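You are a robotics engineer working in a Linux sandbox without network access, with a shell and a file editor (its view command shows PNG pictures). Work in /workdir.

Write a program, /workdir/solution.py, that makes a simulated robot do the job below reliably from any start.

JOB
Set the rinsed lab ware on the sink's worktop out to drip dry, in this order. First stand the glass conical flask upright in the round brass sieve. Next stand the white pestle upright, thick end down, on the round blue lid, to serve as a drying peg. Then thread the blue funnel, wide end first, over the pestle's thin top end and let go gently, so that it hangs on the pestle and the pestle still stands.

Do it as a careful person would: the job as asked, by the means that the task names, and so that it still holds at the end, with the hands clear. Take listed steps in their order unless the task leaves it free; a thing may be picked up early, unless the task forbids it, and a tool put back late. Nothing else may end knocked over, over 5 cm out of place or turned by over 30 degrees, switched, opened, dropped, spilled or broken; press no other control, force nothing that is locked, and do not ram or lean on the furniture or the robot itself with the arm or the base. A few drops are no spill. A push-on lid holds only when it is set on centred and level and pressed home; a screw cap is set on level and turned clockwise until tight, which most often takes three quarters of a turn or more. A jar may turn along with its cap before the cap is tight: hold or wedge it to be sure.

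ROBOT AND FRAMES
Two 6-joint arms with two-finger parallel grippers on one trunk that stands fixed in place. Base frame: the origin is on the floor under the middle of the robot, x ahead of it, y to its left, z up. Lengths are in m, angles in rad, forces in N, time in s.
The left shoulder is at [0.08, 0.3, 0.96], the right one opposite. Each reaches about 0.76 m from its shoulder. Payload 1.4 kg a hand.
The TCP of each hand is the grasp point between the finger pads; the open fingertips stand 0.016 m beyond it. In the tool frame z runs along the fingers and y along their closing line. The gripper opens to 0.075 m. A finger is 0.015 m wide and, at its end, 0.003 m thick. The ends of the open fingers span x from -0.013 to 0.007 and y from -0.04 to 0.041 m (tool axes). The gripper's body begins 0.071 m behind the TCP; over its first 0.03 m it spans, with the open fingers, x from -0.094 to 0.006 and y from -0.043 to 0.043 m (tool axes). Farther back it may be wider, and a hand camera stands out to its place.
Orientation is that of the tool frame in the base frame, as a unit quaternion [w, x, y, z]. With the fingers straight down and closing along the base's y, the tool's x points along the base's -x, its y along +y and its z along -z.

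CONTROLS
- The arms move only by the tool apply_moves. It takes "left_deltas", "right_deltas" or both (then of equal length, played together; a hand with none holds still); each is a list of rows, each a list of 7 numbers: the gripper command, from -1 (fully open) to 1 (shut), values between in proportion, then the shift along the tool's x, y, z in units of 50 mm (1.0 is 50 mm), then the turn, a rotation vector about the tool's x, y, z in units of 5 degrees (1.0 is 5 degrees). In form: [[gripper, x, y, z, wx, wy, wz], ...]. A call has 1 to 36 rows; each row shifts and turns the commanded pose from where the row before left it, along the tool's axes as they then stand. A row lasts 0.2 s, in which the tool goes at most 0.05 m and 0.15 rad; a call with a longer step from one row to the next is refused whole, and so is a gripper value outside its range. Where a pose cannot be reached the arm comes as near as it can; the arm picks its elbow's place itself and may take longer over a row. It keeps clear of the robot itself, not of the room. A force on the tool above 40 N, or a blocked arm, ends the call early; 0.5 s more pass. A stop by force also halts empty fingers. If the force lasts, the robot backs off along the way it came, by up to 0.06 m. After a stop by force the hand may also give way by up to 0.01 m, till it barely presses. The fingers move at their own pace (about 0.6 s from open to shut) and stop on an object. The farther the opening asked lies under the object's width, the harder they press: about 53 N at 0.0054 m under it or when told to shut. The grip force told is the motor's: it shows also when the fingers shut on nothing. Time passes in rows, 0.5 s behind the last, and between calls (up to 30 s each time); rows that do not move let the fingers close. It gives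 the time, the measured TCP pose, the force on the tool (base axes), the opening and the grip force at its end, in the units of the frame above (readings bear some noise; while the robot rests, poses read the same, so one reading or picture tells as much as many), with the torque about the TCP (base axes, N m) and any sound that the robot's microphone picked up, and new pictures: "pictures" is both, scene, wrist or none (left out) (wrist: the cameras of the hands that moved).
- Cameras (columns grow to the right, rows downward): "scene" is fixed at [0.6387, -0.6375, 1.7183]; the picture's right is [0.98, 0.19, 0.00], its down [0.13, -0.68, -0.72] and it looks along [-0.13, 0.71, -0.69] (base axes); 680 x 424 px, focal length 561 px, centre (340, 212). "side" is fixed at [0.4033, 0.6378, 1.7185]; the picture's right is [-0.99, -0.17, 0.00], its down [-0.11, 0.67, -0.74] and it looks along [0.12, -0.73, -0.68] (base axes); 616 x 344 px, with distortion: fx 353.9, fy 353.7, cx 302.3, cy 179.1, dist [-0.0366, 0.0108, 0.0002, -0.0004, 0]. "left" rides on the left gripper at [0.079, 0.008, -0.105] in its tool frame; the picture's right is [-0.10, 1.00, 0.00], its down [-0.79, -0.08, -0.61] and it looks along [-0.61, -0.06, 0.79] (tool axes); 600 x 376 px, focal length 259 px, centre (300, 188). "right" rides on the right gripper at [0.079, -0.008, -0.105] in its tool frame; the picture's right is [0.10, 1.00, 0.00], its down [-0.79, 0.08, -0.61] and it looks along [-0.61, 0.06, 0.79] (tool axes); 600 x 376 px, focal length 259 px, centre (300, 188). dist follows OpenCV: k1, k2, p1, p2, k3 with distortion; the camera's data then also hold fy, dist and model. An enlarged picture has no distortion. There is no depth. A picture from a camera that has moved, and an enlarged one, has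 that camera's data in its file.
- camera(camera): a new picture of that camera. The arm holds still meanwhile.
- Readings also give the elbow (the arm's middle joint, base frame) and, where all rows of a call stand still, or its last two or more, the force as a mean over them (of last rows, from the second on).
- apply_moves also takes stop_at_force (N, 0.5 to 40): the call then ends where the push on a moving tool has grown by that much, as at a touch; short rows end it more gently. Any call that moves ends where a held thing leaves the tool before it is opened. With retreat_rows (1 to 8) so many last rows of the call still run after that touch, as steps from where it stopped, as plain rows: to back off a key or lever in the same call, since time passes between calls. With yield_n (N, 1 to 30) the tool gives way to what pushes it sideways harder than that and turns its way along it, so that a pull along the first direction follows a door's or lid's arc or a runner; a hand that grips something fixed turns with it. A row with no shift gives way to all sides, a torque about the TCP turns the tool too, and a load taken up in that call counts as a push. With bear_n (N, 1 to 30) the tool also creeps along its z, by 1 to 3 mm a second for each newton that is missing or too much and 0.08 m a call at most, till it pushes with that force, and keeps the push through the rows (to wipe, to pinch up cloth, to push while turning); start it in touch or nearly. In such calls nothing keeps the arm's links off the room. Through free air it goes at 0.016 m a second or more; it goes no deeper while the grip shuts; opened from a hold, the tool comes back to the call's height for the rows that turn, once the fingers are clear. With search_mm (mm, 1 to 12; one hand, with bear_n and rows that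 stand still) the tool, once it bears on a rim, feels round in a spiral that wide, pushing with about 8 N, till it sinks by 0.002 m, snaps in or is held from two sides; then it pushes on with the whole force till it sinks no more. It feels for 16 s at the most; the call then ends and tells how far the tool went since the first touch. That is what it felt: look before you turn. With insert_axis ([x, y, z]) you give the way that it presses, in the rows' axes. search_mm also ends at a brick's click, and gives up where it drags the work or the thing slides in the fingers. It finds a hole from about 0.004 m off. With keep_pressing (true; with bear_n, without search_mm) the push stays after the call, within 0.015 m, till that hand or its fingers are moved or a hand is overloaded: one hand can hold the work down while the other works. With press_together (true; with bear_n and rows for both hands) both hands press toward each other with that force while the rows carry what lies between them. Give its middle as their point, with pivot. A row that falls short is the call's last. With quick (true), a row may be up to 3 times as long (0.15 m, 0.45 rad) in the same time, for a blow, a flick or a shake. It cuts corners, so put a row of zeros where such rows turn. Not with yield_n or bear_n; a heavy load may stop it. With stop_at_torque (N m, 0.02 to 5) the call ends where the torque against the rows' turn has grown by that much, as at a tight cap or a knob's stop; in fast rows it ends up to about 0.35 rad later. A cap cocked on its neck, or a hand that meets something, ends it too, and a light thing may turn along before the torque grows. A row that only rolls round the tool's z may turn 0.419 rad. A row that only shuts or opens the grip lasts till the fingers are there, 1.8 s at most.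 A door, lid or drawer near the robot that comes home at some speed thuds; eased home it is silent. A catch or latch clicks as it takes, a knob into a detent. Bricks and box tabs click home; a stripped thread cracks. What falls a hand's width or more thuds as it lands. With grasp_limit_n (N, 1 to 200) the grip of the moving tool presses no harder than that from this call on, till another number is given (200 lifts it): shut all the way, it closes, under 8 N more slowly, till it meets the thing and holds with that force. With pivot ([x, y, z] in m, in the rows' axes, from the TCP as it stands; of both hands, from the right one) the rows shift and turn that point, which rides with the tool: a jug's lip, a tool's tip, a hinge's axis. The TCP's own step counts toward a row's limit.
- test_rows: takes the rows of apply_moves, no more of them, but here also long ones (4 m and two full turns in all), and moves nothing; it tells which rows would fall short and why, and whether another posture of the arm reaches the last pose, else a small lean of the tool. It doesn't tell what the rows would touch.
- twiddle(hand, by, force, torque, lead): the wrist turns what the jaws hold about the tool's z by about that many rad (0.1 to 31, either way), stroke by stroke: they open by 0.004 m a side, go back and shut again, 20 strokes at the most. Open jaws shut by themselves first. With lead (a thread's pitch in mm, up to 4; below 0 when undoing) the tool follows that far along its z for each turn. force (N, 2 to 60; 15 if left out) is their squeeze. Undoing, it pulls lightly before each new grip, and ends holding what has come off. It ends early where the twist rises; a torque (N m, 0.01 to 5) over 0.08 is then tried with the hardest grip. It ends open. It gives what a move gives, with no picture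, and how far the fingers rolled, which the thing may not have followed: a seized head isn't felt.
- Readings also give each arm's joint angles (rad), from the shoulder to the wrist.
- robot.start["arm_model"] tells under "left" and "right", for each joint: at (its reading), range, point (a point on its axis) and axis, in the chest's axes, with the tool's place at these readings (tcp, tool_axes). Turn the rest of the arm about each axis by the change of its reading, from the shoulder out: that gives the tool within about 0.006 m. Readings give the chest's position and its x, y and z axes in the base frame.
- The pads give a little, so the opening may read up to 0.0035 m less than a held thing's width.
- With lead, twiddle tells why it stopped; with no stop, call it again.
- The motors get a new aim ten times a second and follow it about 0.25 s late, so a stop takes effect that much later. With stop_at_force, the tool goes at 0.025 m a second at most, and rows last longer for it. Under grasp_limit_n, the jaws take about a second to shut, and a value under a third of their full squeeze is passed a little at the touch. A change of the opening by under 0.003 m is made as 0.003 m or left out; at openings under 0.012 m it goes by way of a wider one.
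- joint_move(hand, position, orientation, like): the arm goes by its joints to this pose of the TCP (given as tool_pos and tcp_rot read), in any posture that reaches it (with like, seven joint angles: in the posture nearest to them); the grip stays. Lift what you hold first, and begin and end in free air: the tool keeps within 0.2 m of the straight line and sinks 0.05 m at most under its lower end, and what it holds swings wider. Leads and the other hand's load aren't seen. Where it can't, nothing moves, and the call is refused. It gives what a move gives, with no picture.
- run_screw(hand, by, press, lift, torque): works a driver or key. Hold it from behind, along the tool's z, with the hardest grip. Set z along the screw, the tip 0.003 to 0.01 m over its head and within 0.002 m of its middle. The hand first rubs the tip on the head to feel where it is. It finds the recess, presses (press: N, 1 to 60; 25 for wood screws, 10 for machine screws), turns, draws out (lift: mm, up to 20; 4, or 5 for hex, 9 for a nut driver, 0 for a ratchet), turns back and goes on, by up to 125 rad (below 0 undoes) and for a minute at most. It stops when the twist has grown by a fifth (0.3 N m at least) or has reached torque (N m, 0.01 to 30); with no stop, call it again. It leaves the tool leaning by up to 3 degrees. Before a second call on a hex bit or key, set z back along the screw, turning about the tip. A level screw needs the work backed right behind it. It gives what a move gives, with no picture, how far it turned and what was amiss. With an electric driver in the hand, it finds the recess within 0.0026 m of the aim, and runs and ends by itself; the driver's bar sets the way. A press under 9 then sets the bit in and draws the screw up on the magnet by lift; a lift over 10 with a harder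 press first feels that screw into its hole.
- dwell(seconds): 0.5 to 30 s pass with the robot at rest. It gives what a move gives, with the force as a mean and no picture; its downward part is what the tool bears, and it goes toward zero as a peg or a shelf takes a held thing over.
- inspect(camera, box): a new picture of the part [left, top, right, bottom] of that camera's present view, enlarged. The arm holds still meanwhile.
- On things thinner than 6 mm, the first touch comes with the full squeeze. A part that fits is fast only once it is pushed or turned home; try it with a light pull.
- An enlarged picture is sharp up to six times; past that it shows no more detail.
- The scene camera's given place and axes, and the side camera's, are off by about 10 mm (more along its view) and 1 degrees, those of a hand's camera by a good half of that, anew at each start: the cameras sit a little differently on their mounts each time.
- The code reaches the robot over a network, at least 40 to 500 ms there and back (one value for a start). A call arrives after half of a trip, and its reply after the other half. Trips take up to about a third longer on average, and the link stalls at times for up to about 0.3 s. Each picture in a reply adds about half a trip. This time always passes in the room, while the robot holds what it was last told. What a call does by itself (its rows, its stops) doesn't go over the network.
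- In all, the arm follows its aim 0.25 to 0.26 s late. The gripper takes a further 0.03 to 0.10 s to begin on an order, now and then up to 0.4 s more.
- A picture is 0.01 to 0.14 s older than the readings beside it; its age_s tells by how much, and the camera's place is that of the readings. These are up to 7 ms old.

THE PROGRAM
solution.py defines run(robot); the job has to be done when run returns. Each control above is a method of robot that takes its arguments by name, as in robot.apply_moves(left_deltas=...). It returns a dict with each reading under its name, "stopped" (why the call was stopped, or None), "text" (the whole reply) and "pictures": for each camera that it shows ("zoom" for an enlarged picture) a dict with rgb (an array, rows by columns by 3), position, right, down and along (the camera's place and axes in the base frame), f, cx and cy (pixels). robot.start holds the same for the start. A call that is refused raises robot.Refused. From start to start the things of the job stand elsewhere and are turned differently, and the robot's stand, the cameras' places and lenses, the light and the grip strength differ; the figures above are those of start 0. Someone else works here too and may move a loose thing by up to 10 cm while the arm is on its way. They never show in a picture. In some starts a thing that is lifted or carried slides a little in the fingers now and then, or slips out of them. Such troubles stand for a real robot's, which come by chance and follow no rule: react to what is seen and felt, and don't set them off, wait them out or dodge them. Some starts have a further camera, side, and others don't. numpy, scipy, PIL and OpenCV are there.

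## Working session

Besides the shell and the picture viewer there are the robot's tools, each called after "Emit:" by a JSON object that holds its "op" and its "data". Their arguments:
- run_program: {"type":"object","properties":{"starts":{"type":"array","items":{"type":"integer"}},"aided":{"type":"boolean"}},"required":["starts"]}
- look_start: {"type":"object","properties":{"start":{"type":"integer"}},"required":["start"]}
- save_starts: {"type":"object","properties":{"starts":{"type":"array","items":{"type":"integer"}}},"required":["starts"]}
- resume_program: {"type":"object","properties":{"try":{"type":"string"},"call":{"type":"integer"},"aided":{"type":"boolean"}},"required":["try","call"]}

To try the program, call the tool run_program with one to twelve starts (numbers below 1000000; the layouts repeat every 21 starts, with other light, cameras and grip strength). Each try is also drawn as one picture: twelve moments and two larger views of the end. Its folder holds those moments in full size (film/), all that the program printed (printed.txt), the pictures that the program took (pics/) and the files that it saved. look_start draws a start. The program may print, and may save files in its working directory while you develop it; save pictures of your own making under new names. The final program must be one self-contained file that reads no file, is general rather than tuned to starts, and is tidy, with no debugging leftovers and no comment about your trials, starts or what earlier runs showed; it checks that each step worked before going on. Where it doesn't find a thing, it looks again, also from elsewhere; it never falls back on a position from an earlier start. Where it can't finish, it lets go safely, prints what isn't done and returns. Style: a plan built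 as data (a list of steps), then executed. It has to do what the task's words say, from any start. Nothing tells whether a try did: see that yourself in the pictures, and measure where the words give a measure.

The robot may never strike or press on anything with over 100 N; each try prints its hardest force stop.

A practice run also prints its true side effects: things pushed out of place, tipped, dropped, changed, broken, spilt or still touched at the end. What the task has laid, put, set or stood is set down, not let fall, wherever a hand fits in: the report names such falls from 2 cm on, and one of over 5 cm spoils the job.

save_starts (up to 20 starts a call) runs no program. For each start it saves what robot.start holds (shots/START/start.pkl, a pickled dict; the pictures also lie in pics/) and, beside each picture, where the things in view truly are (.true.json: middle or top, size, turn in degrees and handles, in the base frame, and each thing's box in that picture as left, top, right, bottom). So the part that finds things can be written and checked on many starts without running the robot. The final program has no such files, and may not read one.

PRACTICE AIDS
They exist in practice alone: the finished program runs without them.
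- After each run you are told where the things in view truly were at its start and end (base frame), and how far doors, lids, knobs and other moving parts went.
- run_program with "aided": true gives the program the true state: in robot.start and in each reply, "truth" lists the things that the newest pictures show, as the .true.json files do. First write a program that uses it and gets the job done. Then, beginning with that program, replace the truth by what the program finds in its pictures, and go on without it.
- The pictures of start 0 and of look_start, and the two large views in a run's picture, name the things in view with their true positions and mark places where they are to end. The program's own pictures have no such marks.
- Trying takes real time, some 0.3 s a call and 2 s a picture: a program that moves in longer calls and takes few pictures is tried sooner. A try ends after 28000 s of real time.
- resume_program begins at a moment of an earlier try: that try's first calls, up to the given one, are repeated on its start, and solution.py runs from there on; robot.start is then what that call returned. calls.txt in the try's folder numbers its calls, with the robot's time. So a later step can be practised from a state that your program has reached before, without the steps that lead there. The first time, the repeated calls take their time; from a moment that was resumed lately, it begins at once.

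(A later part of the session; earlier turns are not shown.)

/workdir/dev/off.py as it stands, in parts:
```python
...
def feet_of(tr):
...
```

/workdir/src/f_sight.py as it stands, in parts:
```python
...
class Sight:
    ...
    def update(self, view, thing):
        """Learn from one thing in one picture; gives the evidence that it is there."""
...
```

```bash
cd /workdir; cat src/e_plan.py src/f_sight.py
```

```text
STAND_OFF = 0.065
LIFT = 0.025
DETOUR = 25  # the cost of setting a thing down on the way
IMPOSSIBLE = 1000


def clearance(arm, p, R, gap, things, load=None, other=None):
    """For tool poses: the arm's slack, and the least distance of arm and load to things, worktop and other arm."""
    slack, middles, radii = arm.balls(p, R, gap, load)
    room = (middles[..., :-12, 2] - radii[:-12]).min(-1) - WORKTOP + 0.004
    for thing in things:
        room = np.minimum(room, (thing.distance(middles) - radii).min(-1))
    if other:
        _, theirs, _ = other.balls(other.p, other.R, other.gap)
        apart = np.linalg.norm(middles[..., ::5, None, :] - theirs[::6], axis=-1)
        room = np.minimum(room, apart.min((-1, -2)) - 0.09)
    return slack, room


def unease(slack, room):
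    """The cost of being near the arm's limits or near an obstacle."""
    return (np.maximum(0.015 - slack, 0) / 0.01) ** 2 + (np.maximum(0.028 - room, 0) / 0.008) ** 2 \
        + IMPOSSIBLE * ((slack < 0) | (room < 0.003)) * (1 + 100 * np.maximum(-slack, -room).clip(0))


def route(arm, goal, things, other):
    """A clear way for the arm and its load to the goal, low where it carries something."""
    load = (arm.inverse() @ arm.held).place(arm.held.skin()) if arm.held else None
    a, b = arm.to_polar(arm), arm.to_polar(goal)
    blend = np.array([np.interp(np.linspace(0, 4, 45), np.arange(5), row) for row in np.eye(5)]).T

    def poses(vias):
        ends = np.ones((len(vias), 1, 1))
        return arm.from_polar(blend @ np.concatenate([ends * a, vias, ends * b], 1))

    def judge(vias):
        p, R = poses(vias)
        slack, room = clearance(arm, p, R, arm.gap, things, load, other)
        slack[:, [0, 1, -2, -1]], room[:, [0, -1]] = 1, 1
        steps = np.linalg.norm(np.diff(p, axis=1), axis=-1) + 0.1 * np.linalg.norm(np.diff(R, axis=1), axis=(-1, -2))
        worry = unease(slack + 0.002, room)
        height = 5 * (p[:, 1:, 2] - WORKTOP) if arm.held else 0
        return (steps * (1 + height + worry[:, 1:])).sum(1) + 0.02 * worry.max(1), worry.max(1)

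    straight = a + (b - a) * np.array([[0.25], [0.5], [0.75]])
    best, rng = straight[None], np.random.default_rng(0)
    if judge(best)[1][0] > 1:
        scale = np.array([0.12, 0.06, 0.05, 0.1, 0.0 if arm.held else 0.15])
        vias = a + (b - a) * np.sort(rng.uniform(-0.4, 1.4, (240, 3, 1)).clip(0, 1), axis=1)
        vias[..., 0] += rng.normal(0, 0.12, (240, 1))
        vias[..., 1] -= rng.uniform(0, 0.2, (240, 1)) * rng.uniform(0, 1, (240, 3))
        vias[..., 2] = np.maximum(vias[..., 2], rng.uniform(1.0, 1.25, (240, 1)))
        for shrink in (1, 0.7, 0.5, 0.35, 0.25, 0.15, None):
            vias = np.concatenate([best, vias])
            best = vias[np.argsort(judge(vias)[0])[:4]]
            if shrink:
                vias = np.repeat(best, 15, 0) + shrink * scale * rng.normal(size=(60, 3, 5)) * rng.integers(2, size=(60, 3, 1))
        if judge(best[:1])[1][0] >= IMPOSSIBLE:
            raise Trouble(f"no clear way for the {arm.name} arm")
    p, R = poses(best[:1])
    return [Body(*pose) for pose in zip(p[0, 1:-1], R[0, 1:-1])] + [goal]


def backwards(R):
    """The way an open hand leaves a thing: back along its fingers, but never downward."""
    back = -R[..., 2]
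    return unit(back - UP * np.minimum(back[..., 2:], 0))


def grip_pose(foot, yaw, grasp):
    """Tool poses on an upright thing; a grasp is (pitch, height on the thing, its axis' depth beyond the TCP)."""
    R = tool_axes(yaw, grasp[..., 0])
    return foot + grasp[..., 1:2] * UP - grasp[..., 2:3] * R[..., 2], R


def visit_cost(arm, p, R, rise, things):
    """The cost of coming to tool poses with an open hand and of leaving them upward by rise, or the reverse."""
    back = backwards(R)
    way = np.stack([p, p + 0.5 * STAND_OFF * back, p + STAND_OFF * back, p + rise], -2)
    slack, room = clearance(arm, way, np.stack([R] * 4, -3), arm.FULL_GAP, things)
    return unease(slack.min(-1), room.min(-1))


YAWS = np.radians([0, -10, 10, -20, 20, -32, 32, -45, 45])


def pick_costs(arm, thing, foot, things):
    """All grasps of a thing that stands at foot, each with its best yaw and its cost."""
    grasps = grid(np.radians([-12, -8, -4, 0, 4, 8, 14, 20, 26]), thing.grips, (-0.002, 0.004, 0.009))
    yaws = arm.bearing(foot) + YAWS
    p, R = grip_pose(foot, yaws, grasps[:, None])
    cost = visit_cost(arm, p, R, LIFT * UP + 0.012 * backwards(R), things) + (YAWS / 0.5) ** 2
    liking = ((grasps[:, 0] - 0.35) / 0.3) ** 2 + 60 * (grasps[:, 1] - thing.grips[0]) \
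        + ((grasps[:, 2] + 0.002) / 0.006) ** 2 + 4 * np.hypot(*(foot - arm.base)[:2])
    return grasps, yaws[cost.argmin(1)], cost.min(1) + liking


def held_grasp(arm):
    """The grasp in which the arm really has its load."""
    axis, fingers, reach = arm.held.axis, arm.R[:, 2], arm.p - arm.held.p
    height, back = np.linalg.lstsq(np.c_[axis, fingers], reach, rcond=None)[0]
    return np.array([np.arcsin(-fingers @ axis), height, -back])


def upright_pose(arm, foot, yaw):
    """The tool's pose, pointing along yaw, at which its load stands upright at foot."""
    spin = swing(arm.held.axis, UP)
    fingers = spin @ arm.R[:, 2]
    spin = turn((yaw - np.arctan2(fingers[1], fingers[0])) * UP) @ spin
    return Body(foot + spin @ (arm.p - arm.held.p), spin @ arm.R)


def place_costs(arm, grasps, feet, rise, things):
    """For each grasp and foot: the best yaw to set the thing down with, and its cost."""
    yaws = arm.bearing(feet)[:, None] + YAWS
    p, R = grip_pose(feet[:, None], yaws, grasps[:, None, None])
    cost = visit_cost(arm, p, R, rise * UP, things) + (YAWS / 0.5) ** 2
    return yaws[np.arange(len(feet)), cost.argmin(2)], cost.min(2)


def seats(arm, support):
    """Feet for a thing on a support, their costs, and how far it has to rise to clear the support's top."""
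    ring = heading(arm.bearing(support.p) + np.radians([180, 120, 240, 60, 300]))
    offsets = np.vstack([np.zeros(3), support.room / 2 * ring, support.room * ring][:3 if support.room else 1])
    cost = (np.linalg.norm(offsets, axis=1) / 0.015) ** 2
    return support.at(support.floor) + offsets, cost, support.height - support.floor + 0.016



def variances(shift, tilt):
    """A pose's covariance from its spread in mm and in degrees."""
    return np.diag(np.r_[np.ones(3) * shift / 1000, np.ones(3) * np.radians(tilt)] ** 2)


def carried(body, by):
    """How a small twist of the frame by moves a body that rides with it."""
    link = np.eye(6)
    link[:3, 3:] = np.cross(body.p - by.p, np.eye(3))
    return link


class Sight:
    """Where things, arms and cameras are, and how surely: a Kalman filter over their poses, fed by pictures."""
    EASE = ("sieve", "funnel", "lid", "flask", "pestle")

    def __init__(self, robot, arms):
        self.robot, self.arms = robot, arms
        hands = {arm.name: arm for arm in arms}
        self.cameras = sorted((Camera(name, picture, hands.get(name)) for name, picture in robot.start["pictures"].items()),
                              key=lambda camera: camera.rig in arms)
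        self.things = {name: Thing(name) for name in self.EASE}
        self.known = []
        self.bodies = [camera.rig for camera in self.cameras] + list(self.things.values())
        self.doubt = np.zeros((6 * len(self.bodies),) * 2)
        for camera in self.cameras:
            self.forget(camera.rig, variances(8, 3) if camera.rig in arms else variances(10, 0.8))

    def pick_out(self, body):
        """The matrix that takes a body's twist out of the twists of all."""
        return np.eye(len(self.doubt))[6 * self.bodies.index(body):][:6]

    def relation(self, body, frame):
        """The matrix that gives a body's twist against a frame."""
        return self.pick_out(body) - carried(body, frame) @ self.pick_out(frame)

    def between(self, body, frame):
        H = self.relation(body, frame)
        return H @ self.doubt @ H.T

    def loosen(self, body, noise, rider=None):
        G = self.pick_out(body) + (carried(rider, body).T @ self.pick_out(rider) if rider else 0)
        self.doubt += G.T @ noise @ G

    def forget(self, body, noise):
        keep = 1 - self.pick_out(body).sum(0)
        self.doubt *= np.outer(keep, keep)
        self.loosen(body, noise)

    def age(self):
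        """Allow for the error that the arms' readings have gathered since the last look, and for slips."""
        for arm in self.arms:
            twist, arm.sighted = arm.sighted.twist_to(arm.read), arm.read
            way = np.linalg.norm(twist[:3]) + 0.25 * np.linalg.norm(twist[3:])
            if way > 0.0005:
                self.loosen(arm, variances(min(0.7 + 30 * way, 7), min(0.2 + 5 * way, 1.5)), arm.held)
            if arm.held:
                self.loosen(arm.held, variances(min(0.5 + 30 * way, 3), min(0.5 + 30 * way, 3)))
        for thing in self.known:
            self.loosen(thing, variances(np.array([0.5, 0.5, 0.1]), 0.02))
        for camera in self.cameras:
            self.loosen(camera.rig, variances(0.2, 0.01))

    def calibrate(self, camera):
        """Find from the fingers' edges how a hand's camera really sits."""
        fingers = Fingers(camera.rig)
        seen, _, evidence = self.view(camera, fingers.outline(None)[0], 0.02, ()).locate(fingers, variances(9, 0.4))
        if evidence > SEEN:
            camera.mount = seen.inverse() @ camera.eye

    def view(self, camera, points, margin, arms):
        """An enlarged picture of the points with a margin round them, or None."""
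        box = camera.box((points[:, None] + margin * np.vstack([np.eye(3), -np.eye(3)])).reshape(-1, 3))
        return box and View(camera, self.robot.inspect(camera=camera.name, box=box)["pictures"]["zoom"], arms)

    def update(self, view, thing):
        """Learn from one thing in one picture; gives the evidence that it is there."""
        rig = view.camera.rig
        H, before = self.relation(thing, rig), self.between(thing, rig)
        seen, after, evidence = view.locate(thing, before, self.besides(thing))
        if evidence > SEEN:
            gain, relative = self.doubt @ H.T @ np.linalg.inv(before), rig.inverse() @ seen
            for _ in range(3):
                for body, twist in zip(self.bodies, (gain @ thing.twist_to(rig @ relative)).reshape(-1, 6)):
                    body.put(body.moved(twist))
            self.doubt -= gain @ (before - after) @ gain.T
        return evidence

    def best_cameras(self, things, count, own=None):
        """The cameras that have the clearest view of the things, the working hand's own last."""
        def share(camera):
            view = View(camera, camera.first, self.arms)
            parts = [view.outline(thing, self.besides(thing), 40) for thing in things]
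            return np.mean([free * view.project(points, tangents)[2].mean() if free else 0
                            for points, tangents, free in parts])

        shares = {camera: share(camera) for camera in self.cameras if camera.rig is not own}
        best = [camera for camera in sorted(shares, key=shares.get, reverse=True)[:count] if shares[camera] > 0.1]
        return sorted(best, key=self.cameras.index) + [camera for camera in self.cameras if camera.rig is own]

    def besides(self, thing):
        return [other for other in self.known if other is not thing]

    def look(self, things, cameras):
        """Learn from pictures of these things; gives for each known thing the evidence that it is there."""
        self.age()
        votes = dict.fromkeys(sorted(self.known, key=lambda thing: self.EASE.index(thing.name)), 0.0)
        for camera in cameras:
            unsure = max(np.sqrt(np.trace(self.between(thing, camera.rig)[:3, :3])) for thing in things)
            view = self.view(camera, np.vstack([thing.place(thing.skin()) for thing in things]),
                             0.012 + 1.5 * unsure, self.arms)
            for thing in votes:
                if view and votes[thing] > -0.2:
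                    votes[thing] += self.update(view, thing)
        return votes

    def stand(self, thing, foot, spread_mm):
        """Take a thing to stand upright about there, on the worktop or in the dish that lies there."""
        dishes = [other for other in self.besides(thing) if other.room and other.offset(foot) < other.width]
        thing.put(Body([*foot[:2], dishes[0].at(dishes[0].floor)[2] if dishes else WORKTOP]))
        loose = 3 if dishes or thing.name == "sieve" else 1
        self.forget(thing, variances(np.array([spread_mm, spread_mm, 0.4 * loose]), 0.2 * loose))

    def confirm(self, thing, foot):
        """Look closely whether a thing stands about there; if it does not, nothing is learnt."""
        self.age()
        doubt, poses = self.doubt.copy(), [Body(body.p, body.R) for body in self.bodies]
        self.known = self.besides(thing) + [thing]
        self.stand(thing, foot, 12)
        if self.look([thing], self.best_cameras([thing], 4))[thing] > 0.15:
            return True
        self.known, self.doubt = self.besides(thing), doubt
        for body, pose in zip(self.bodies, poses):
            body.put(pose)
        return False

    def find(self, things, centre, radius):
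        """Search the worktop round centre for standing things, with all cameras."""
        self.age()
        side = span(radius, 0.004)
        feet = grid(side + centre[0], side + centre[1], [WORKTOP])
        inside = (np.linalg.norm(feet - centre, axis=1) < radius) & (feet[:, 0] > 0.3) & (feet[:, 0] < 1.0)
        region = feet[inside][::7]
        views = [self.view(camera, np.vstack([region, region + 0.14 * UP]), 0.04, self.arms) for camera in self.cameras]
        for thing in things:
            total = np.zeros(len(feet))
            for view in filter(None, views):
                found = np.full(len(feet), -1.0)
                found[inside] = view.sweep(thing, feet[inside])
                unsure = 0.002 + min(np.sqrt(np.trace(self.between(other, view.camera.rig)[:3, :3]))
                                     for other in self.known or [thing])
                slack = -0.04 * (span(2.5 * unsure, 0.004) / unsure) ** 2
                found = grey_dilation(found.reshape(len(side), -1), structure=slack[None])
                total += grey_dilation(found, structure=slack[:, None]).ravel()
            for other in self.known:
                if thing.room or not other.room:
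                    total[other.offset(feet) < other.width + thing.width - 0.01] = -np.inf
            for _ in range(3):
                foot = feet[total.argmax()]
                if total.max() < 0.1 or self.confirm(thing, foot):
                    break
                total[np.linalg.norm(feet - foot, axis=1) < 0.035] = -np.inf
```

```bash
cd /workdir; cat src/g_job.py; cat dev/hook.py; cat build.sh
```

```text
Step = collections.namedtuple("Step", "thing support words off lean stages")

# off: how far from the support's middle the thing may end (m)    lean: how far it may lean then (degrees)
# stages: the heights over its seat at which it is measured on the way down, and the error allowed to the side (m)
PLAN = [
    Step("flask", "sieve", "stand the flask upright in the sieve", 0.055, 6, ((0.008, 0.008), (0, 0.012))),
    Step("pestle", "lid", "stand the pestle upright on the lid", 0.045, 5, ((0.006, 0.006), (0, 0.01))),
    Step("funnel", "pestle", "hang the funnel on the pestle", 0.012, 25,
         ((0.025, 0.005), (0.007, 0.0025), (0, 0.0025))),
]

# Where a free hand looks from: turn off the bearing to its subject, distance from the base, height, pitch.
PERCHES = [(0.0, 0.24, 1.15, 0.95), (0.25, 0.36, 1.22, 0.9), (-0.25, 0.30, 1.25, 0.8)]
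WORK_AREA = np.array([0.6, -0.05, WORKTOP]), 0.65


class Job:
    """Carries out the steps of a plan."""

    def __init__(self, robot):
        self.arms = [Arm(robot, "left"), Arm(robot, "right")]
        self.sight = Sight(robot, self.arms)
        self.things = self.sight.things
        self.homes = {}

    def other(self, arm):
        return self.arms[arm is self.arms[0]]

    def obstacles(self, besides=None):
        held = [arm.held for arm in self.arms]
        return [thing for thing in self.homes if thing is not besides and thing not in held]

    def is_done(self, step):
        thing, support = self.things[step.thing], self.things[step.support]
        if not all(body in self.sight.known and body in self.obstacles() for body in (thing, support)):
            return False
        rest = 0 if support.room else support.height - support.floor
        miss = thing.at(rest) - support.at(support.floor + rest)
        return np.hypot(*miss[:2]) < step.off and abs(miss[2]) < 0.008 and thing.tilt < step.lean

    # Looking

    def wake(self):
        """Check the hands' cameras, and bring the hands up from in front of the cupboard."""
        for camera in self.sight.cameras:
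            if camera.rig in self.arms:
                self.sight.calibrate(camera)
        for arm in self.arms:
            bearing, _, z = arm.to_polar(arm)[:3]
            way = [bearing, 0.24, max(z, 1.0), 0, 1.4], [bearing, 0.24, 1.15, 0, 1.05]
            arm.follow([Body(*arm.from_polar(np.array(q))) for q in way], 0.18, arm.bearing_lead)
            self.perch(arm, WORK_AREA[0])

    def perch(self, arm, subject, place=PERCHES[0]):
        """Take a free hand out of the way, to where its camera sees the subject."""
        aside, far, z, pitch = place
        goal = Body(*arm.from_polar(np.array([arm.bearing(subject) + aside, far, z, -aside, pitch])))
        if np.linalg.norm(arm.twist_to(goal) / [1, 1, 1, 6, 6, 6]) > 0.045:
            arm.follow(route(arm, goal, self.obstacles(), self.other(arm)), 0.16, arm.bearing_lead)

    def search(self):
        """Find the things whose place is not known: near where they were, then all over, then from elsewhere."""
        def missing():
            return [thing for thing in self.things.values() if thing not in self.sight.known]

        for thing in missing():
            if thing in self.homes:
                self.sight.find([thing], thing.p * [1, 1, 0] + WORKTOP * UP, 0.13)
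        for place in PERCHES:
            for arm in self.arms:
                if missing() and not arm.held:
                    self.perch(arm, np.mean([thing.p for thing in self.homes] or [WORK_AREA[0]], 0), place)
            if missing():
                self.sight.find(missing(), *WORK_AREA)
            if missing() and self.sight.known:
                self.sight.find(missing(), np.mean([thing.p for thing in self.sight.known], 0), 0.3)
            for thing in self.sight.known:
                self.homes.setdefault(thing, thing.p.copy())
        if missing():
            raise Trouble("not found standing: " + ", ".join(thing.name for thing in missing()))

    def check(self, arm, focus, count):
        """Look at the things in focus with the hand's own camera and so many others; react to what has changed."""
        sight, before = self.sight, {thing: thing.p.copy() for thing in self.obstacles()}
        if arm.held and arm.gap < 0.006:
            raise Trouble(f"the {arm.held.name} has left the hand")
        for thing, vote in sight.look(focus, sight.best_cameras(focus, count, arm)).items():
            if vote > -0.05 or sight.look([thing], sight.best_cameras([thing], 4, arm))[thing] > 0:
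                continue
            if thing is arm.held:
                sight.loosen(thing, variances(10, 8))
                if sight.look([thing], sight.best_cameras([thing], 4, arm))[thing] < 0:
                    raise Trouble(f"the {thing.name} is not seen in the hand")
            elif not sight.confirm(thing, thing.p) or thing.offset(before[thing]) > 0.008:
                raise Change(f"the {thing.name} has moved")

    # Choosing

    def free_spots(self, thing):
        """Bare places on the worktop, between where the things stood."""
        rims = np.vstack([home + other.width * heading(span(np.pi, 0.4)) for other, home in self.homes.items()])
        hull = cv2.convexHull(rims[:, :2].astype(np.float32))
        spots = np.vstack([self.homes[thing], grid(np.arange(0.3, 0.9, 0.025), span(0.7, 0.025), [WORKTOP])])
        free = np.array([cv2.pointPolygonTest(hull, tuple(spot[:2]), True) > thing.width - 0.004 for spot in spots])
        for other in self.obstacles(thing):
            free &= other.offset(spots) > other.bulk[:, 0].max() + thing.bulk[:, 0].max() + 0.012
        return spots[free]

    def ways_on(self, arm, thing, support, grasps):
        """For each grasp, the best seat on the support as (cost, support, foot, yaw, rise)."""
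        feet, extra, rise = seats(arm, support)
        yaws, costs = place_costs(arm, grasps, feet, rise, self.obstacles(thing))
        return [(costs[k, i] + extra[i], support, feet[i], yaws[k, i], rise) for k, i in enumerate((costs + extra).argmin(1))]

    def ways_aside(self, arm, thing, support, grasps):
        """The same for a bare spot, from which either arm can take the thing on to the support, if there is one."""
        spots = self.free_spots(thing)
        yaws, costs = place_costs(arm, grasps, spots, LIFT, self.obstacles(thing))
        for i, spot in enumerate(spots):
            if support and costs[:, i].min() < IMPOSSIBLE:
                costs[:, i] += min(self.best_grasp(hand, thing, spot, support, self.ways_on)[0] for hand in self.arms)
        return [(costs[k, i] + DETOUR, None, spots[i], yaws[k, i], LIFT) for k, i in enumerate(costs.argmin(1))]

    def best_grasp(self, arm, thing, foot, support, ways):
        """The cheapest grasp of the thing standing at foot, as (cost, arm, grasp, yaw)."""
        grasps, yaws, costs = pick_costs(arm, thing, foot, self.obstacles(thing))
        if costs.min() > IMPOSSIBLE:
            return costs.min(), arm, None, None
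        few = np.argsort(costs)[:16]
        costs = costs[few] + [way[0] for way in ways(arm, thing, support, grasps[few])]
        return costs.min(), arm, grasps[few[costs.argmin()]], yaws[few[costs.argmin()]]

    def choose(self, thing, support):
        options = []
        for ways in (self.ways_on, self.ways_aside):
            options += [self.best_grasp(arm, thing, thing.p, support, ways) for arm in self.arms]
            cost, *choice = min(options, key=lambda option: option[0])
            if cost < DETOUR + 10:
                break
        if cost > IMPOSSIBLE:
            raise Trouble(f"no arm can take the {thing.name} to the {support.name}")
        return choice

    # Acting

    def travel(self, arm, goal, focus):
        """Go to the goal in legs, and look after each whether all is as it was."""
        way = route(arm, goal, self.obstacles(), self.other(arm))
        steps = np.linalg.norm(np.diff([pose.p for pose in way], axis=0), axis=1)
        legs = np.digitize(np.r_[np.cumsum(steps[::-1])[::-1], 0], (0.05, 0.13, 0.25))
        for leg, poses in itertools.groupby(zip(legs, way), key=lambda pair: pair[0]):
            arm.follow([pose for _, pose in poses], 0.08 if arm.held else 0.14, arm.bearing_lead)
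            self.check(arm, self.sight.known if leg else focus, 1 if leg else 3)

    def pick(self, thing, support):
        """Take a standing thing and lift it; gives the arm."""
        arm, grasp, yaw = self.choose(thing, support)

        def pose(back):
            p, R = grip_pose(thing.p, yaw, grasp)
            return Body(p + back * backwards(R), R)

        self.perch(self.other(arm), (thing.p + support.p) / 2)
        self.travel(arm, pose(STAND_OFF), [thing])
        arm.slide(pose(STAND_OFF), 0.004)
        for back in (0.03, 0, 0, 0):
            arm.slide(pose(back), 0.003 if back else 0.002)
            self.check(arm, [thing], 1)
            miss = (pose(0).p - arm.p) @ arm.R
            if np.all(np.abs(miss) < (0.005, 0.002, 0.004)):
                break
        if np.any(np.abs(miss) > (0.009, 0.005, 0.006)):
            raise Trouble(f"the fingers did not get round the {thing.name}")
        arm.set_gap(0)
        if abs(arm.gap - 2 * thing.radius(grasp[1])) > 0.009:
            raise Trouble(f"the fingers did not shut on the {thing.name}")
        arm.held = thing
        self.sight.loosen(thing, variances(2.5, 2.5))
        arm.slide(arm.shifted(LIFT * UP + 0.012 * backwards(arm.R)), 0.008)
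        self.check(arm, [thing], 2)
        return arm

    def place(self, arm, support, stages):
        """Set the held thing down on the support, or where that cannot be reached or is None, on a bare spot."""
        thing, grasps = arm.held, held_grasp(arm)[None]
        options = self.ways_on(arm, thing, support, grasps) if support else []
        if not options or options[0][0] > DETOUR + 10:
            options += self.ways_aside(arm, thing, support, grasps)
        cost, support, foot, yaw, rise = min(options, key=lambda option: option[0])
        if cost > IMPOSSIBLE:
            raise Trouble(f"no place within reach for the {thing.name}")
        focus = [thing, support] if support else [thing]
        offset = foot - support.at(support.floor) if support else None

        def seat():
            return support.at(support.floor) + offset if support else foot

        self.perch(self.other(arm), foot)
        self.travel(arm, upright_pose(arm, foot + rise * UP, yaw), focus)
        for height, within in ((rise, 0.007),) + (stages if support else PLAN[1].stages):
            for attempt in range(5):
                miss = thing.p - seat() - height * UP
                allowed = np.array([within, 0.0025 + height / 4, 1.3]) * (1 + attempt / 4)
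                if np.all(np.array([np.hypot(*miss[:2]), abs(miss[2]), thing.tilt]) < allowed):
                    break
                arm.slide(upright_pose(arm, seat() + height * UP, yaw), 0.0012 + height / 40, 3 if height else 2, 0.04)
                self.check(arm, focus, 3 if height < 0.01 else 2)
            else:
                raise Trouble(f"the {thing.name} could not be lined up")
        self.let_go(arm)
        self.sight.loosen(thing, variances(3, 3))
        if support:
            self.sight.loosen(support, variances(np.array([1.5, 1.5, 0.3]), 0.5))
        self.check(arm, focus, 3)
        if thing.tilt < 4 and (not support or support.room):
            self.sight.stand(thing, thing.middle, 2)

    def let_go(self, arm):
        """Open the hand, gently at first, and draw it back."""
        arm.held = None
        arm.set_gap(min(arm.gap + 0.007, arm.FULL_GAP))
        arm.set_gap(arm.FULL_GAP)
        arm.follow([arm.shifted(STAND_OFF * backwards(arm.R))], 0.06, arm.bearing_lead)

    def recover(self):
        """After trouble: give up a thing that has left the hand, and get clear of the things."""
        for arm in self.arms:
            if arm.held and arm.gap < 0.006:
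                self.sight.known.remove(arm.held)
                arm.held = None
            if arm.held:
                arm.follow([arm.shifted(0.02 * UP)], 0.04, arm.bearing_lead)
            elif arm.grip > -1 or any(thing.distance(arm.p) < 0.03 for thing in self.obstacles()):
                self.let_go(arm)

    def advance(self, step):
        """Bring a step nearer to its end."""
        thing, support = self.things[step.thing], self.things[step.support]
        arm = next((arm for arm in self.arms if arm.held), None) or self.pick(thing, support)
        self.place(arm, support if arm.held is thing else None, step.stages)

    def withdraw(self):
        """Put down what is still held, take both hands clear, and look over the work."""
        for arm in self.arms:
            if arm.held:
                self.place(arm, None, ())
        for arm in self.arms:
            self.perch(arm, np.mean([thing.p for thing in self.homes] or [WORK_AREA[0]], 0))
        if self.sight.known:
            self.check(self.arms[0], self.sight.known, 3)

    def execute(self, plan):
        """Work at the first step that is not done, until none is left; gives those that are."""
        self.wake()
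        troubles = 0
        for _ in range(20):
            try:
                self.search()
                todo = [step for step in plan if not self.is_done(step)]
                if not todo or troubles > 4:
                    self.withdraw()
                    break
                self.advance(todo[0])
            except Trouble as trouble:
                print(trouble)
                troubles += not isinstance(trouble, Change)
                if troubles > 6:
                    break
                self.recover()
        return [step for step in plan if not self.is_done(step)]


def run(robot):
    for step in Job(robot).execute(PLAN):
        print("Not done:", step.words)


# ---------------- development hook ----------------
import pickle, time, traceback
FULL={'flask':'conical flask','sieve':'test sieve','pestle':'porcelain pestle','lid':'quicklime tub lid','funnel':'funnel'}
HALF={'flask':.0725,'sieve':.025,'pestle':.06,'lid':.006,'funnel':.0625}
np.set_printoptions(precision=1,suppress=True,linewidth=200)
DEV=dict(n=0,truth={},tilt={},calls=[],out=None,pics=0,job=None,rows=[],draw=True,t=0)
def say(*a): print('%3d'%DEV['n'],*a,file=DEV['out'],flush=True)
class Spy:
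    def __init__(s,r): s.r=r; s.start=r.start; s.Refused=r.Refused; s.take(r.start)
    def take(s,r):
        DEV['t']=r.get('clock',DEV['t'])
        for t in r.get('truth',[]):
            for k,n in FULL.items():
                if t['name']==n and 'centre' in t:
                    p=np.array(t['centre'])
                    if k=='funnel': p-=0.01*heading(np.radians(t.get('yaw',0)))
                    j=DEV['job']
                    if j and k in DEV['truth'] and not any(a.held is j.things[k] for a in j.arms) and np.linalg.norm(p-DEV['truth'][k])>.0035:
                        say('  TRUE MOVE',k,(p-DEV['truth'][k])*1000,'tilt',t.get('tilt'),'to',p*1000,'hands',[int(1000*np.linalg.norm(a.p-DEV['truth'][k])) for a in j.arms])
                    DEV['truth'][k]=p; DEV['tilt'][k]=t.get('tilt')
    def __getattr__(s,name):
        def f(**k):
            r=getattr(s.r,name)(**k); DEV['n']+=1; s.take(r); DEV['pics']+=len(r.get('pictures') or ())
            DEV['calls'].append((name,k,dict(r,pictures={c:dict(p,rgb=None) for c,p in (r.get('pictures') or {}).items()})))
            if r.get('stopped') or 'sound' in r: say('  STOP',r.get('stopped'),r.get('sound'))
            return r
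        return f
def wrap(cls,name,before=None,after=None):
    f=getattr(cls,name)
    def g(s,*a,**k):
        if before: before(s,*a,**k)
        try: r=f(s,*a,**k)
        except Trouble as e:
            if not getattr(e,'told',0): e.told=1; say('  TROUBLE',e)
            raise
        if after: after(s,r,*a,**k)
        return r
    setattr(cls,name,g)
EV=[]
def rel(j,a,b):
    T=DEV['truth']
    return (a.at(HALF[a.name])-b.at(HALF[b.name])-T[a.name]+T[b.name])*1000 if a.name in T and b.name in T else ''
def after_look(S,votes,things,cams):
    j=DEV['job']; o=[]
    for v in dict.fromkeys(e[0] for e in EV):
        o.append(v.camera.name[:2]+':'+','.join('%s%d'%(t.name[:2],100*e) for w,t,e in EV if w is v and e))
        if DEV['draw']:
            im=v.image.astype(np.uint8)[...,::-1].copy()
            for th in S.known:
                P,T,_=v.outline(th,S.besides(th),120)
                uv,n,ok=v.project(P,T)
                for u in uv[ok]: cv2.circle(im,tuple(np.round(u*16).astype(int)),12,(0,0,255),-1,cv2.LINE_AA,4)
            cv2.putText(im,'%d %s'%(v.n,o[-1]),(4,14),0,.5,(0,255,255),1); cv2.imwrite('o%03d.jpg'%v.n,im,[1,80])
    EV.clear(); th=things[0] if len(things)<3 else None; x=''
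    if th and len(S.known)>1:
        ref=things[1] if len(things)>1 else S.things['lid' if th.name!='lid' and S.things['lid'] in S.known else 'sieve']
        if ref is not th: x='%s err%s sd%s tilt%.1f/%s'%(th.name,rel(j,th,ref),np.sqrt(np.diag(S.between(th,ref))[:3])*1000,th.tilt,DEV['tilt'].get(th.name))
        if len(things)>1: x+=' at%s'%((th.p-ref.at(ref.floor))*1000)
    if cams and cams[-1].rig in j.arms:
        a=cams[-1].rig; x+=' arm%s%s'%(np.round((a.p-a.read.p)*1000),np.degrees(rotvec_of(a.read.R.T@a.R)))
        DEV['rows'].append((DEV['n'],a.name,a.read.p,a.read.R,a.p,a.R,a.held and a.held.name,a.lead,{k:(t.at(HALF[k]),DEV['truth'].get(k)) for k,t in S.things.items() if t in S.known}))
    say(' '.join(o),x)
wrap(Sight,'update',after=lambda s,r,v,t:EV.append((v,t,r)))
wrap(Sight,'view',after=lambda s,r,*a:r and setattr(r,'n',DEV['n']))
wrap(Sight,'look',after=after_look)
wrap(Sight,'find',before=lambda s,t,c,r:say('FIND',[x.name for x in t],r))
wrap(Sight,'confirm',after=lambda s,r,t,f:say('  confirm',t.name,r,f*1000,'true',DEV['truth'].get(t.name,0)*1000))
wrap(Job,'wake',before=lambda s:DEV.update(job=s))
wrap(Job,'choose',after=lambda s,r,t,u:say('PICK',t.name,r[0].name,'r%.3f'%np.hypot(*(t.p-r[0].base)[:2]),'pitch%.0f'%np.degrees(r[1][0]),r[1][1:]*1000,'yaw%.0f'%np.degrees(r[2]-r[0].bearing(t.p))))
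wrap(Job,'place',before=lambda s,a,u,st:say('PLACE',a.held.name,u and u.name,'gap%.1f'%(a.gap*1000),held_grasp(a)*[57.3,1000,1000]))
wrap(Job,'let_go',before=lambda s,a:say('LET GO'))
for _n in('check','travel','search','pick','perch','withdraw'): wrap(Job,_n)
wrap(Arm,'slide',after=lambda s,r,g,*a,**k:say('   slide miss',s.twist_to(g)*[1e3,1e3,1e3,57,57,57],'lead',s.lead*[1e3,1e3,1e3,57,57,57]))
_run=run
def run(robot):
    DEV['out']=open('out.txt','w'); t0=time.time()
    try: _run(Spy(robot))
    except Exception: say(traceback.format_exc()); print(traceback.format_exc()[-600:])
    finally:
        say('END sim %.0f real %.0f cpu %.0f pics %d'%(DEV['t'],time.time()-t0,time.process_time(),DEV['pics']))
        pickle.dump(dict(start=robot.start,calls=DEV['calls'],rows=DEV['rows']),open('log.pkl','wb'))
cd /workdir; cat src/a_head.py src/b_things.py src/c_view.py src/d_arm.py src/e_plan.py src/f_sight.py src/g_job.py > solution.py
[ "$1" = final ] || cat dev/hook.py >> solution.py
python -m py_compile solution.py && wc -l solution.py
```

```bash
cd /workdir; ls; ls dev; ls tries 2>/dev/null | tail -30; cat dev/sum.py dev/show.sh dev/off.py dev/rep.py dev/t4.py
```

```text
__pycache__
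build.sh
dev
pics
runs
shots
solution.py
src
start0
base0.py
cal1.py
cal2.py
e1.py
e2.py
fing1.py
fing2.py
hook.py
kin0.py
mont.py
off.py
ov.py
ov1.py
rep.py
show.sh
skel.py
sum.py
t1.py
t2.py
t3.py
t4.py
t5.py
vis0.py
import sys,re,glob
def tidy(l): return re.sub(r' \]',']',re.sub(r'\[ ','[',re.sub(r' +',' ',l.strip())))
for pat in sys.argv[1:]:
  for d in sorted(glob.glob('/workdir/runs/'+pat)):
    L=[tidy(l) for l in open(d+'/out.txt')]; print('==',d.split('/')[-1]); o=[]
    for i,l in enumerate(L):
        if 'LET GO' in l:
            m=re.search(r'err(\S+ \S+ \S+) .*(tilt\S+)( at\[.*?\])?',L[i-1]); o.append('GO '+(' '.join(x or '' for x in m.groups()) if m else '?'))
        elif 'confirm' in l:
            if 'False' in l: o.append(l)
        elif 'FIND' in l:
            if int(l.split()[0])>8: o.append(l)
        elif 'PICK' in l: o.append('\n'+l.replace('PICK ',''))
        elif re.search('TRUE MOVE|TROUBLE|STOP|END|Error',l): o.append(l)
        elif 'PLACE' in l and ' None' in l: o.append(l)
    print(' | '.join(o))
# show.sh run from to
awk -v a=$2 -v b=$3 '$1>=a && $1<=b' /workdir/runs/$1/out.txt | sed -E 's/ +/ /g; s/\[ /[/g; s/ \]/]/g' | cut -c1-200
import sys,pickle,time,json,glob
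src=''.join(open('/workdir/src/'+f).read() for f in ['a_head.py','b_things.py','c_view.py','d_arm.py','e_plan.py']+['f_sight.py','g_job.py'])
exec(compile(src,'src','exec'))
from mont import mont
np.set_printoptions(precision=3,suppress=True,linewidth=200)
FULL={'flask':'conical flask','sieve':'test sieve','pestle':'porcelain pestle','lid':'quicklime tub lid','funnel':'funnel'}
def feet_of(tr):
    out={}
    if isinstance(tr,dict): tr=list(tr.values())
    for k,n in FULL.items():
        for t in tr:
            if t['name']==n and 'foot_top_z' in t:
                p=np.array(t['centre']); p[2]=t['foot_top_z'][0]
                if k=='funnel': p-=0.01*heading(np.radians(t['yaw']))
                out[k]=p
    return out
class Fake:
    def __init__(s,start): s.start=start
def draw(v,things,col=(255,0,0),im=None):
    if im is None:
        im=v.image.astype(np.uint8).copy()
        m=cv2.resize((np.isfinite(v.clear)).astype(np.uint8),None,fx=4,fy=4,interpolation=cv2.INTER_NEAREST)[:im.shape[0],:im.shape[1]]>0
        im[m,1]=np.minimum(im[m,1].astype(int)+40,255)
    for th in things:
        uv,n,ok=v.project(*th.outline(v.camera.eye.p))
        for u in uv[ok]: cv2.circle(im,tuple(np.round(u*16).astype(int)),12,col,-1,cv2.LINE_AA,4)
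    return im

HALF={'flask':.0725,'sieve':.025,'pestle':.06,'lid':.006,'funnel':.0625}
def mids_of(tr):
    out={}
    if isinstance(tr,dict): tr=list(tr.values())
    for k,n in FULL.items():
        for t in tr:
            if t['name']==n and 'centre' in t:
                p=np.array(t['centre'])
                if k=='funnel': p-=0.01*heading(np.radians(t['yaw']))
                out[k]=p
    return out
def undist(p):
    if 'dist' not in p: return p
    K=np.array([[p['f'],0,p['cx']-.5],[0,p['fy'],p['cy']-.5],[0,0,1]]); N=K.copy(); N[1,1]=p['f']
    return dict(p,rgb=cv2.undistort(p['rgb'],K,np.array(p['dist']),None,N))
from off import *
import os
class Done(BaseException): pass
class Replay:
    """Gives back the logged replies in order."""
    class Refused(Exception): pass
    def __init__(s,run,upto=10**6):
        s.dir='/workdir/runs/'+run; L=pickle.load(open(s.dir+'/log.pkl','rb')); s.start=L['start']; s.calls=L['calls']; s.rows=L['rows']; s.n=0; s.upto=upto
        s.files=[f for f in sorted(glob.glob(s.dir+'/pics/*.png')) if not os.path.basename(f).startswith('000')]
        s.idx=np.cumsum([len(c[2]['pictures']) for c in s.calls])-1
    def reply(s,n):
        name,k,r=s.calls[n-1]
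        return dict(r,pictures={c:dict(p,rgb=cv2.imread(s.files[s.idx[n-1]])[...,::-1].copy()) for c,p in r['pictures'].items()})
    def __getattr__(s,name):
        def f(**k):
            if s.n>=min(s.upto,len(s.calls)): raise Done
            s.n+=1; c=s.calls[s.n-1]
            if c[0]!=name or c[1].get('camera')!=k.get('camera'): print('diverged at',s.n,c[0],name); raise Done
            return s.reply(s.n)
        return f
def replay(run,upto):
    R=Replay(run,upto); J=Job(R)
    try: J.execute(PLAN)
    except Done: pass
    return R,J
from off import *
# choice of arm and grasp over all layouts
for s in range(21):
    st=pickle.load(open(f'../shots/{s}/start.pkl','rb')); T={}
    for f in glob.glob(f'../shots/{s}/pics/*.true.json'):
        d=json.load(open(f)); T.update(feet_of(d if isinstance(d,list) else d['things']))
    J=Job(Fake(st))
    for k,t in J.things.items(): t.p=T[k]; J.homes[t]=t.p.copy(); J.sight.known.append(t)
    o=[];t0=time.time()
    for step in PLAN:
        th,su=J.things[step.thing],J.things[step.support]
        for _ in range(3):
            try: a,g,y=J.choose(th,su)
            except Trouble as e: o.append('FAIL'); break
            c=J.best_grasp(a,th,th.p,su,J.ways_on)[0]
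            op=J.ways_on(a,th,su,g[None])
            if op[0][0]>DETOUR+10: op+=J.ways_aside(a,th,su,g[None])
            w=min(op,key=lambda x:x[0]); o.append('%s%s r%.0f p%.0f h%.0f d%.0f c%.0f %s'%(step.thing[:2],a.name[0].upper(),1000*np.hypot(*(th.p-a.base)[:2]),np.degrees(g[0]),g[1]*1e3,g[2]*1e3,c,'off%.0f'%(1000*su.offset(w[2])) if w[1] else 'RELAY'))
            th.p=w[2]
            if w[1]: break
    print(s,' | '.join(o),len(J.free_spots(J.things['flask'])),'%.0fs'%(time.time()-t0))
```

```bash
cd /workdir; python dev/sum.py '010*' | cut -c1-220; python - <<'E'
import pickle,json,numpy as np
s=pickle.load(open('shots/0/start.pkl','rb'))
m=s['arm_model']['left']
for k,v in m.items(): print(k,v)
E
```

```text
== 010_start1

30 flask left r0.772 pitch-4 [132. 9.] yaw0 | 76 STOP stopped in row 5 (left hand): the held thing left the tool; the commanded pose is now the measured one None | 76 TROUBLE the left arm stopped: stopped in row 5 (left 
87 flask left r0.739 pitch8 [122. -2.] yaw0 | 116 STOP stopped in row 6 (left hand): the held thing left the tool; the commanded pose is now the measured one None | 116 TROUBLE the left arm stopped: stopped in row 6 (lef
127 flask left r0.706 pitch14 [122. -2.] yaw10 | 145 TRUE MOVE flask [0. -7. 1.] tilt 1 to [726. 56. 983.] hands [49, 555] | GO [-0.6 0.2 -0.] tilt0.4/1  at[-0.2 -0.7 0.5] | 
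191 pestle left r0.710 pitch20 [98. -2.] yaw0 | GO [0.1 1. -2.5] tilt0.2/1  at[1.2 0.2 0.5] | 
272 funnel right r0.469 pitch20 [100. -2.] yaw0 | GO [0.4 -0.5 0.8] tilt0.5/0  at[0.1 0.9 2.8] | 342 END sim 341 real 695 cpu 43 pics 196
== 010_start10

30 flask left r0.776 pitch-8 [132. 9.] yaw0 | GO [-0.4 0.7 -0.8] tilt0.3/0  at[-30. -4.4 -0.3] | 
100 pestle left r0.718 pitch14 [98. -2.] yaw0 | GO [-1.3 -0.4 -2.6] tilt0.1/2  at[0.6 0.6 0.4] | 
162 funnel left r0.536 pitch20 [100. -2.] yaw0 | GO [1.2 0.6 1.3] tilt0.6/1  at[2.3 0.3 3.3] | 242 END sim 192 real 530 cpu 36 pics 155
== 010_start12
30 TROUBLE no arm can take the flask to the sieve | 30 TROUBLE no arm can take the flask to the sieve | 30 TROUBLE no arm can take the flask to the sieve | 30 TROUBLE no arm can take the flask to the sieve | 30 TROUBLE n
== 010_start19

30 flask left r0.776 pitch-12 [132. 9.] yaw10 | 74 TROUBLE the fingers did not get round the flask | GO ? | 77 TROUBLE no arm can take the flask to the sieve | 77 TROUBLE no arm can take the flask to the sieve | 77 TROUB
== 010_start4

30 flask right r0.699 pitch14 [132. -2.] yaw0 | GO [1.5 -0.7 -1.6] tilt1.0/1  | 84 TRUE MOVE flask [-1. -3. -4.] tilt 0 to [722. -48. 982.] hands [541, 56] | 
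90 flask left r0.750 pitch4 [122. 4.] yaw0 | 116 TRUE MOVE lid [-6. 3. 0.] tilt 0 to [601. -10. 916.] hands [165, 452] | GO [-0.5 0.3 -0.7] tilt0.3/1  at[-14.2 4.2 -0.2] | 
159 pestle right r0.627 pitch26 [98. -2.] yaw20 | GO [-0. -0. -1.9] tilt0.3/1  at[0. 0.3 -0.9] | 
227 funnel right r0.487 pitch20 [100. -2.] yaw0 | GO [0.3 -0. 0.1] tilt0.6/1  at[1.4 -0.5 2.1] | 303 END sim 374 real 759 cpu 48 pics 189
== 010_start5
30 TROUBLE no arm can take the flask to the sieve | 30 TROUBLE no arm can take the flask to the sieve | 30 TROUBLE no arm can take the flask to the sieve | 30 TROUBLE no arm can take the flask to the sieve | 30 TROUBLE n
at [-0.00017, 0.13631, 0.0, 2.06315, 0.93567, 1.57656, -0.00419]
range [[-2.58309, 3.01942], [-1.53589, 2.05949], [0.0, 0.0], [0.03491, 3.05433], [-1.53589, 1.53589], [0.03491, 3.10669], [-2.05949, 2.05949]]
point [[0.06, 0.3, -0.0409], [0.08, 0.3, 0.0], [0.08, 0.3, 0.0], [0.1159, 0.3, 0.2616], [0.3493, 0.3, 0.166], [0.3893, 0.3001, 0.0923], [0.35, 0.3003, 0.0567]]
axis [[0.0, 0.0, -1.0], [-0.0002, 1.0, 0.0], [0.0, 0.0, 0.0], [-0.0002, 1.0, 0.0], [-0.0002, 1.0, 0.0], [1.0, 0.0002, 0.0065], [-0.0065, -0.0058, 1.0]]
slides [False, False, False, False, False, False, False]
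tcp [0.3069, 0.3012, -0.0746]
tool_axes [[-1.0, 0.004, -0.0065], [0.004, 1.0, 0.0059], [0.0065, 0.0058, -1.0]]
```

```bash
cd /workdir/dev; cat > t6.py <<'E'
from off import *
for s in range(40):
    T={}
    for f in glob.glob(f'../shots/{s}/pics/*.true.json'):
        d=json.load(open(f)); T.update(feet_of(d if isinstance(d,list) else d['things']))
    st=pickle.load(open(f'../shots/{s}/start.pkl','rb'))
    print(s,list(st['pictures']),' '.join('%s(%.0f,%.0f) L%.0f R%.0f'%(k[:2],*(T[k][:2]*1e3),1e3*np.hypot(*(T[k][:2]-[.06,.3])),1e3*np.hypot(*(T[k][:2]-[.06,-.3]))) for k in('flask','pestle','sieve')))
E
python t6.py | sed "s/'//g"; sh show.sh 010_start19 1 77 | cut -c1-170
```

```text
0 [scene, right, left, side] fl(734,37) L723 R754 pe(714,-201) L824 R661 si(552,200) L502 R701
1 [scene, right, left, side] fl(773,2) L773 R774 pe(636,-119) L712 R604 si(628,234) L572 R780
2 [scene, right, left, side] fl(742,29) L734 R757 pe(474,12) L504 R518 si(697,371) L641 R925
3 [scene, right, left, side] fl(773,102) L740 R819 pe(731,-77) L770 R707 si(572,192) L523 R710
4 [scene, right, left, side] fl(752,-210) L860 R698 pe(673,-175) L775 R626 si(734,115) L699 R792
5 [scene, right, left, side] fl(807,125) L767 R859 pe(792,-116) L842 R755 si(618,280) L558 R805
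6 [scene, right, left, side] fl(747,-75) L783 R723 pe(561,-272) L760 R502 si(697,131) L659 R769
7 [scene, right, left, side] fl(618,399) L567 R894 pe(602,224) L547 R754 si(449,567) L472 R950
8 [scene, right, left, side] fl(656,71) L638 R702 pe(662,-141) L746 R623 si(512,250) L455 R712
9 [scene, right, left, side] fl(789,-137) L850 R747 pe(646,-233) L792 R590 si(757,141) L715 R825
10 [scene, right, left, side] fl(831,216) L776 R928 pe(747,96) L717 R793 si(721,396) L668 R960
11 [scene, right, left, side] fl(706,-14) L718 R706 pe(750,-97) L796 R719 si(545,200) L495 R697
12 [scene, right, left, side] fl(828,-218) L926 R772 pe(599,-257) L775 R541 si(760,94) L730 R803
13 [scene, right, left, side] fl(775,184) L724 R863 pe(618,106) L591 R690 si(716,486) L682 R1024
14 [scene, right, left, side] fl(610,85) L591 R671 pe(542,-17) L577 R559 si(702,377) L647 R933
15 [scene, right, left, side] fl(647,163) L603 R748 pe(631,40) L627 R665 si(709,413) L659 R964
16 [scene, right, left, side] fl(694,32) L688 R716 pe(653,-190) L769 R603 si(519,100) L501 R609
17 [scene, right, left, side] fl(781,-223) L891 R725 pe(554,-248) L738 R497 si(755,53) L738 R780
18 [scene, right, left, side] fl(752,172) L704 R838 pe(747,-75) L783 R723 si(512,207) L461 R679
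19 [scene, right, left, side] fl(784,25) L774 R794 pe(777,-129) L836 R737 si(570,193) L521 R709
20 [scene, right, left, side] fl(805,150) L760 R870 pe(517,-54) L578 R519 si(749,352) L691 R949
21 [scene, right, left, side] fl(734,37) L723 R754 pe(714,-201) L824 R661 si(552,200) L502 R701
22 [scene, right, left, side] fl(773,2) L773 R774 pe(636,-119) L712 R604 si(628,234) L572 R780
23 [scene, right, left, side] fl(742,29) L734 R757 pe(474,12) L504 R518 si(697,371) L641 R925
24 [scene, right, left, side] fl(773,102) L740 R819 pe(731,-77) L770 R707 si(572,192) L523 R710
25 [scene, right, left, side] fl(752,-210) L860 R698 pe(673,-175) L775 R626 si(734,115) L699 R792
26 [scene, right, left, side] fl(807,125) L767 R859 pe(792,-116) L842 R755 si(618,280) L558 R805
27 [scene, right, left, side] fl(747,-75) L783 R723 pe(561,-272) L760 R502 si(697,131) L659 R769
28 [scene, right, left, side] fl(618,399) L567 R894 pe(602,224) L547 R754 si(449,567) L472 R950
29 [scene, right, left, side] fl(656,71) L638 R702 pe(662,-141) L746 R623 si(512,250) L455 R712
30 [scene, right, left, side] fl(789,-137) L850 R747 pe(646,-233) L792 R590 si(757,141) L715 R825
31 [scene, right, left, side] fl(831,216) L776 R928 pe(747,96) L717 R793 si(721,396) L668 R960
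32 [scene, right, left, side] fl(706,-14) L718 R706 pe(750,-97) L796 R719 si(545,200) L495 R697
33 [scene, right, left, side] fl(828,-218) L926 R772 pe(599,-257) L775 R541 si(760,94) L730 R803
34 [scene, right, left, side] fl(775,184) L724 R863 pe(618,106) L591 R690 si(716,486) L682 R1024
35 [scene, right, left, side] fl(610,85) L591 R671 pe(542,-17) L577 R559 si(702,377) L647 R933
36 [scene, right, left, side] fl(647,163) L603 R748 pe(631,40) L627 R665 si(709,413) L659 R964
37 [scene, right, left, side] fl(694,32) L688 R716 pe(653,-190) L769 R603 si(519,100) L501 R609
38 [scene, right, left, side] fl(781,-223) L891 R725 pe(554,-248) L738 R497 si(755,53) L738 R780
39 [scene, right, left, side] fl(752,172) L704 R838 pe(747,-75) L783 R723 si(512,207) L461 R679
 6 FIND ['sieve', 'funnel', 'lid', 'flask', 'pestle'] 0.65
 14 sc:si28 si:si22 ri:si27 le:si31 arm[-7. -1. 9.][0.9 -3.2 0.]
 14 confirm sieve True [560. 194. 910.] true [570. 193. 937.]
 18 sc:fu29 si:fu29 ri:fu33 le:fu31 funnel err[3. -1.8 2.4] sd[5.6 1.8 1.3] tilt0.1/0 arm[-7. -7. 8.][0.4 -3.4 -0.6]
 18 confirm funnel True [672. -226. 910.] true [670.9 -225.6 972.]
 22 sc:li31 si:li32 ri:li34 le:fu6,li34 lid err[1.3 -0.9 0.9] sd[3.1 1.1 0.8] tilt0.1/0 arm[-7. -7. 10.][0.3 -3.2 -0.6]
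 22 confirm lid True [576. -30. 910.] true [573. -30. 916.]
 26 sc:fl43 si:fl43 ri:fl31 le:fl25 flask err[-0.2 1.5 0.3] sd[1. 1.9 0.7] tilt0.0/0 arm[-7. -7. 9.][0.2 -3.3 -0.5]
 26 confirm flask True [784. 26. 910.] true [784. 25. 982.]
 30 sc:pe14 si:fu23,fl21,pe17 ri:fu13,fl13,pe5 le:fu23,fl15,pe23 pestle err[0.7 0.9 0.2] sd[1.4 2. 0.7] tilt0.1/0 arm[-7. -7. 9.][0.2 -3.3 -0.5]
 30 confirm pestle True [780. -126. 910.] true [777. -129. 970.]
 30 PICK flask left r0.776 pitch-12 [132. 9.] yaw10
 34 ri:si26,fu31,li36,fl13,pe14 le:fl0,pe2 arm[-7. -7. 10.][0.2 -3.3 -0.5]
 37 ri:si27,fu31,li36,fl14,pe10 le: arm[-7. -7. 10.][0.2 -3.3 -0.5]
 40 ri:si23,fu30,li36,fl15,pe10 le: arm[-7. -7. 10.][0.3 -3.3 -0.5]
 45 sc:fl36 si:fl37,pe5 ri:fl21 le:fl10,pe10 flask err[-0.3 1.1 0.4] sd[1.1 1.9 0.6] tilt0.0/0 arm[-14. 2. 13.][0.7 -2.5 -0.3]
 46 slide miss [-0.1 -2.3 -1.4 -0.1 -0.1 0.1] lead [2.4 -1. -2.2 -0.4 -0.7 0.3]
 48 slide miss [-1.4 0.2 0.4 0.1 0.2 -0.2] lead [0.8 2.9 -5.5 0.1 0.7 0.2]
 50 sc:fl27 le:fl11,pe8 flask err[-0.2 1.1 0.4] sd[1.3 2. 0.7] tilt0.0/0 arm[-14. 2. 12.][0.6 -2.5 -0.2]
 56 slide miss [10. -4.3 -5.6 0.1 0.1 0.] lead [1.7 2.6 -7.6 0.3 0.5 0.2]
 58 sc:fl28 le:fl4,pe7 flask err[-0.1 1. 0.4] sd[1.4 2. 0.7] tilt0.0/0 arm[-16. 3. 14.][1.1 -2.2 -0.3]
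 64 slide miss [12.4 -4.8 0.2 -0.3 -0.2 -0.3] lead [0.9 -0.5 -13.8 0.8 2. 0.]
 66 sc:fl27 le:fl0,pe8 flask err[-0.1 1. 0.4] sd[1.5 2.1 0.7] tilt0.0/0 arm[-15. 4. 14.][0.9 -2.3 -0.2]
 72 slide miss [11.4 -3.5 1.7 -0.3 -0.7 0.2] lead [0.3 -1. -13.8 0.2 1.8 0.1]
 74 sc:fl27 le:fl2,pe8 flask err[-0.1 1.1 0.4] sd[1.6 2.2 0.7] tilt0.0/0 arm[-15. 4. 14.][0.9 -2.3 -0.2]
 74 TROUBLE the fingers did not get round the flask
 74 LET GO
 77 TROUBLE no arm can take the flask to the sieve
 77 TROUBLE no arm can take the flask to the sieve
 77 TROUBLE no arm can take the flask to the sieve
 77 TROUBLE no arm can take the flask to the sieve
```

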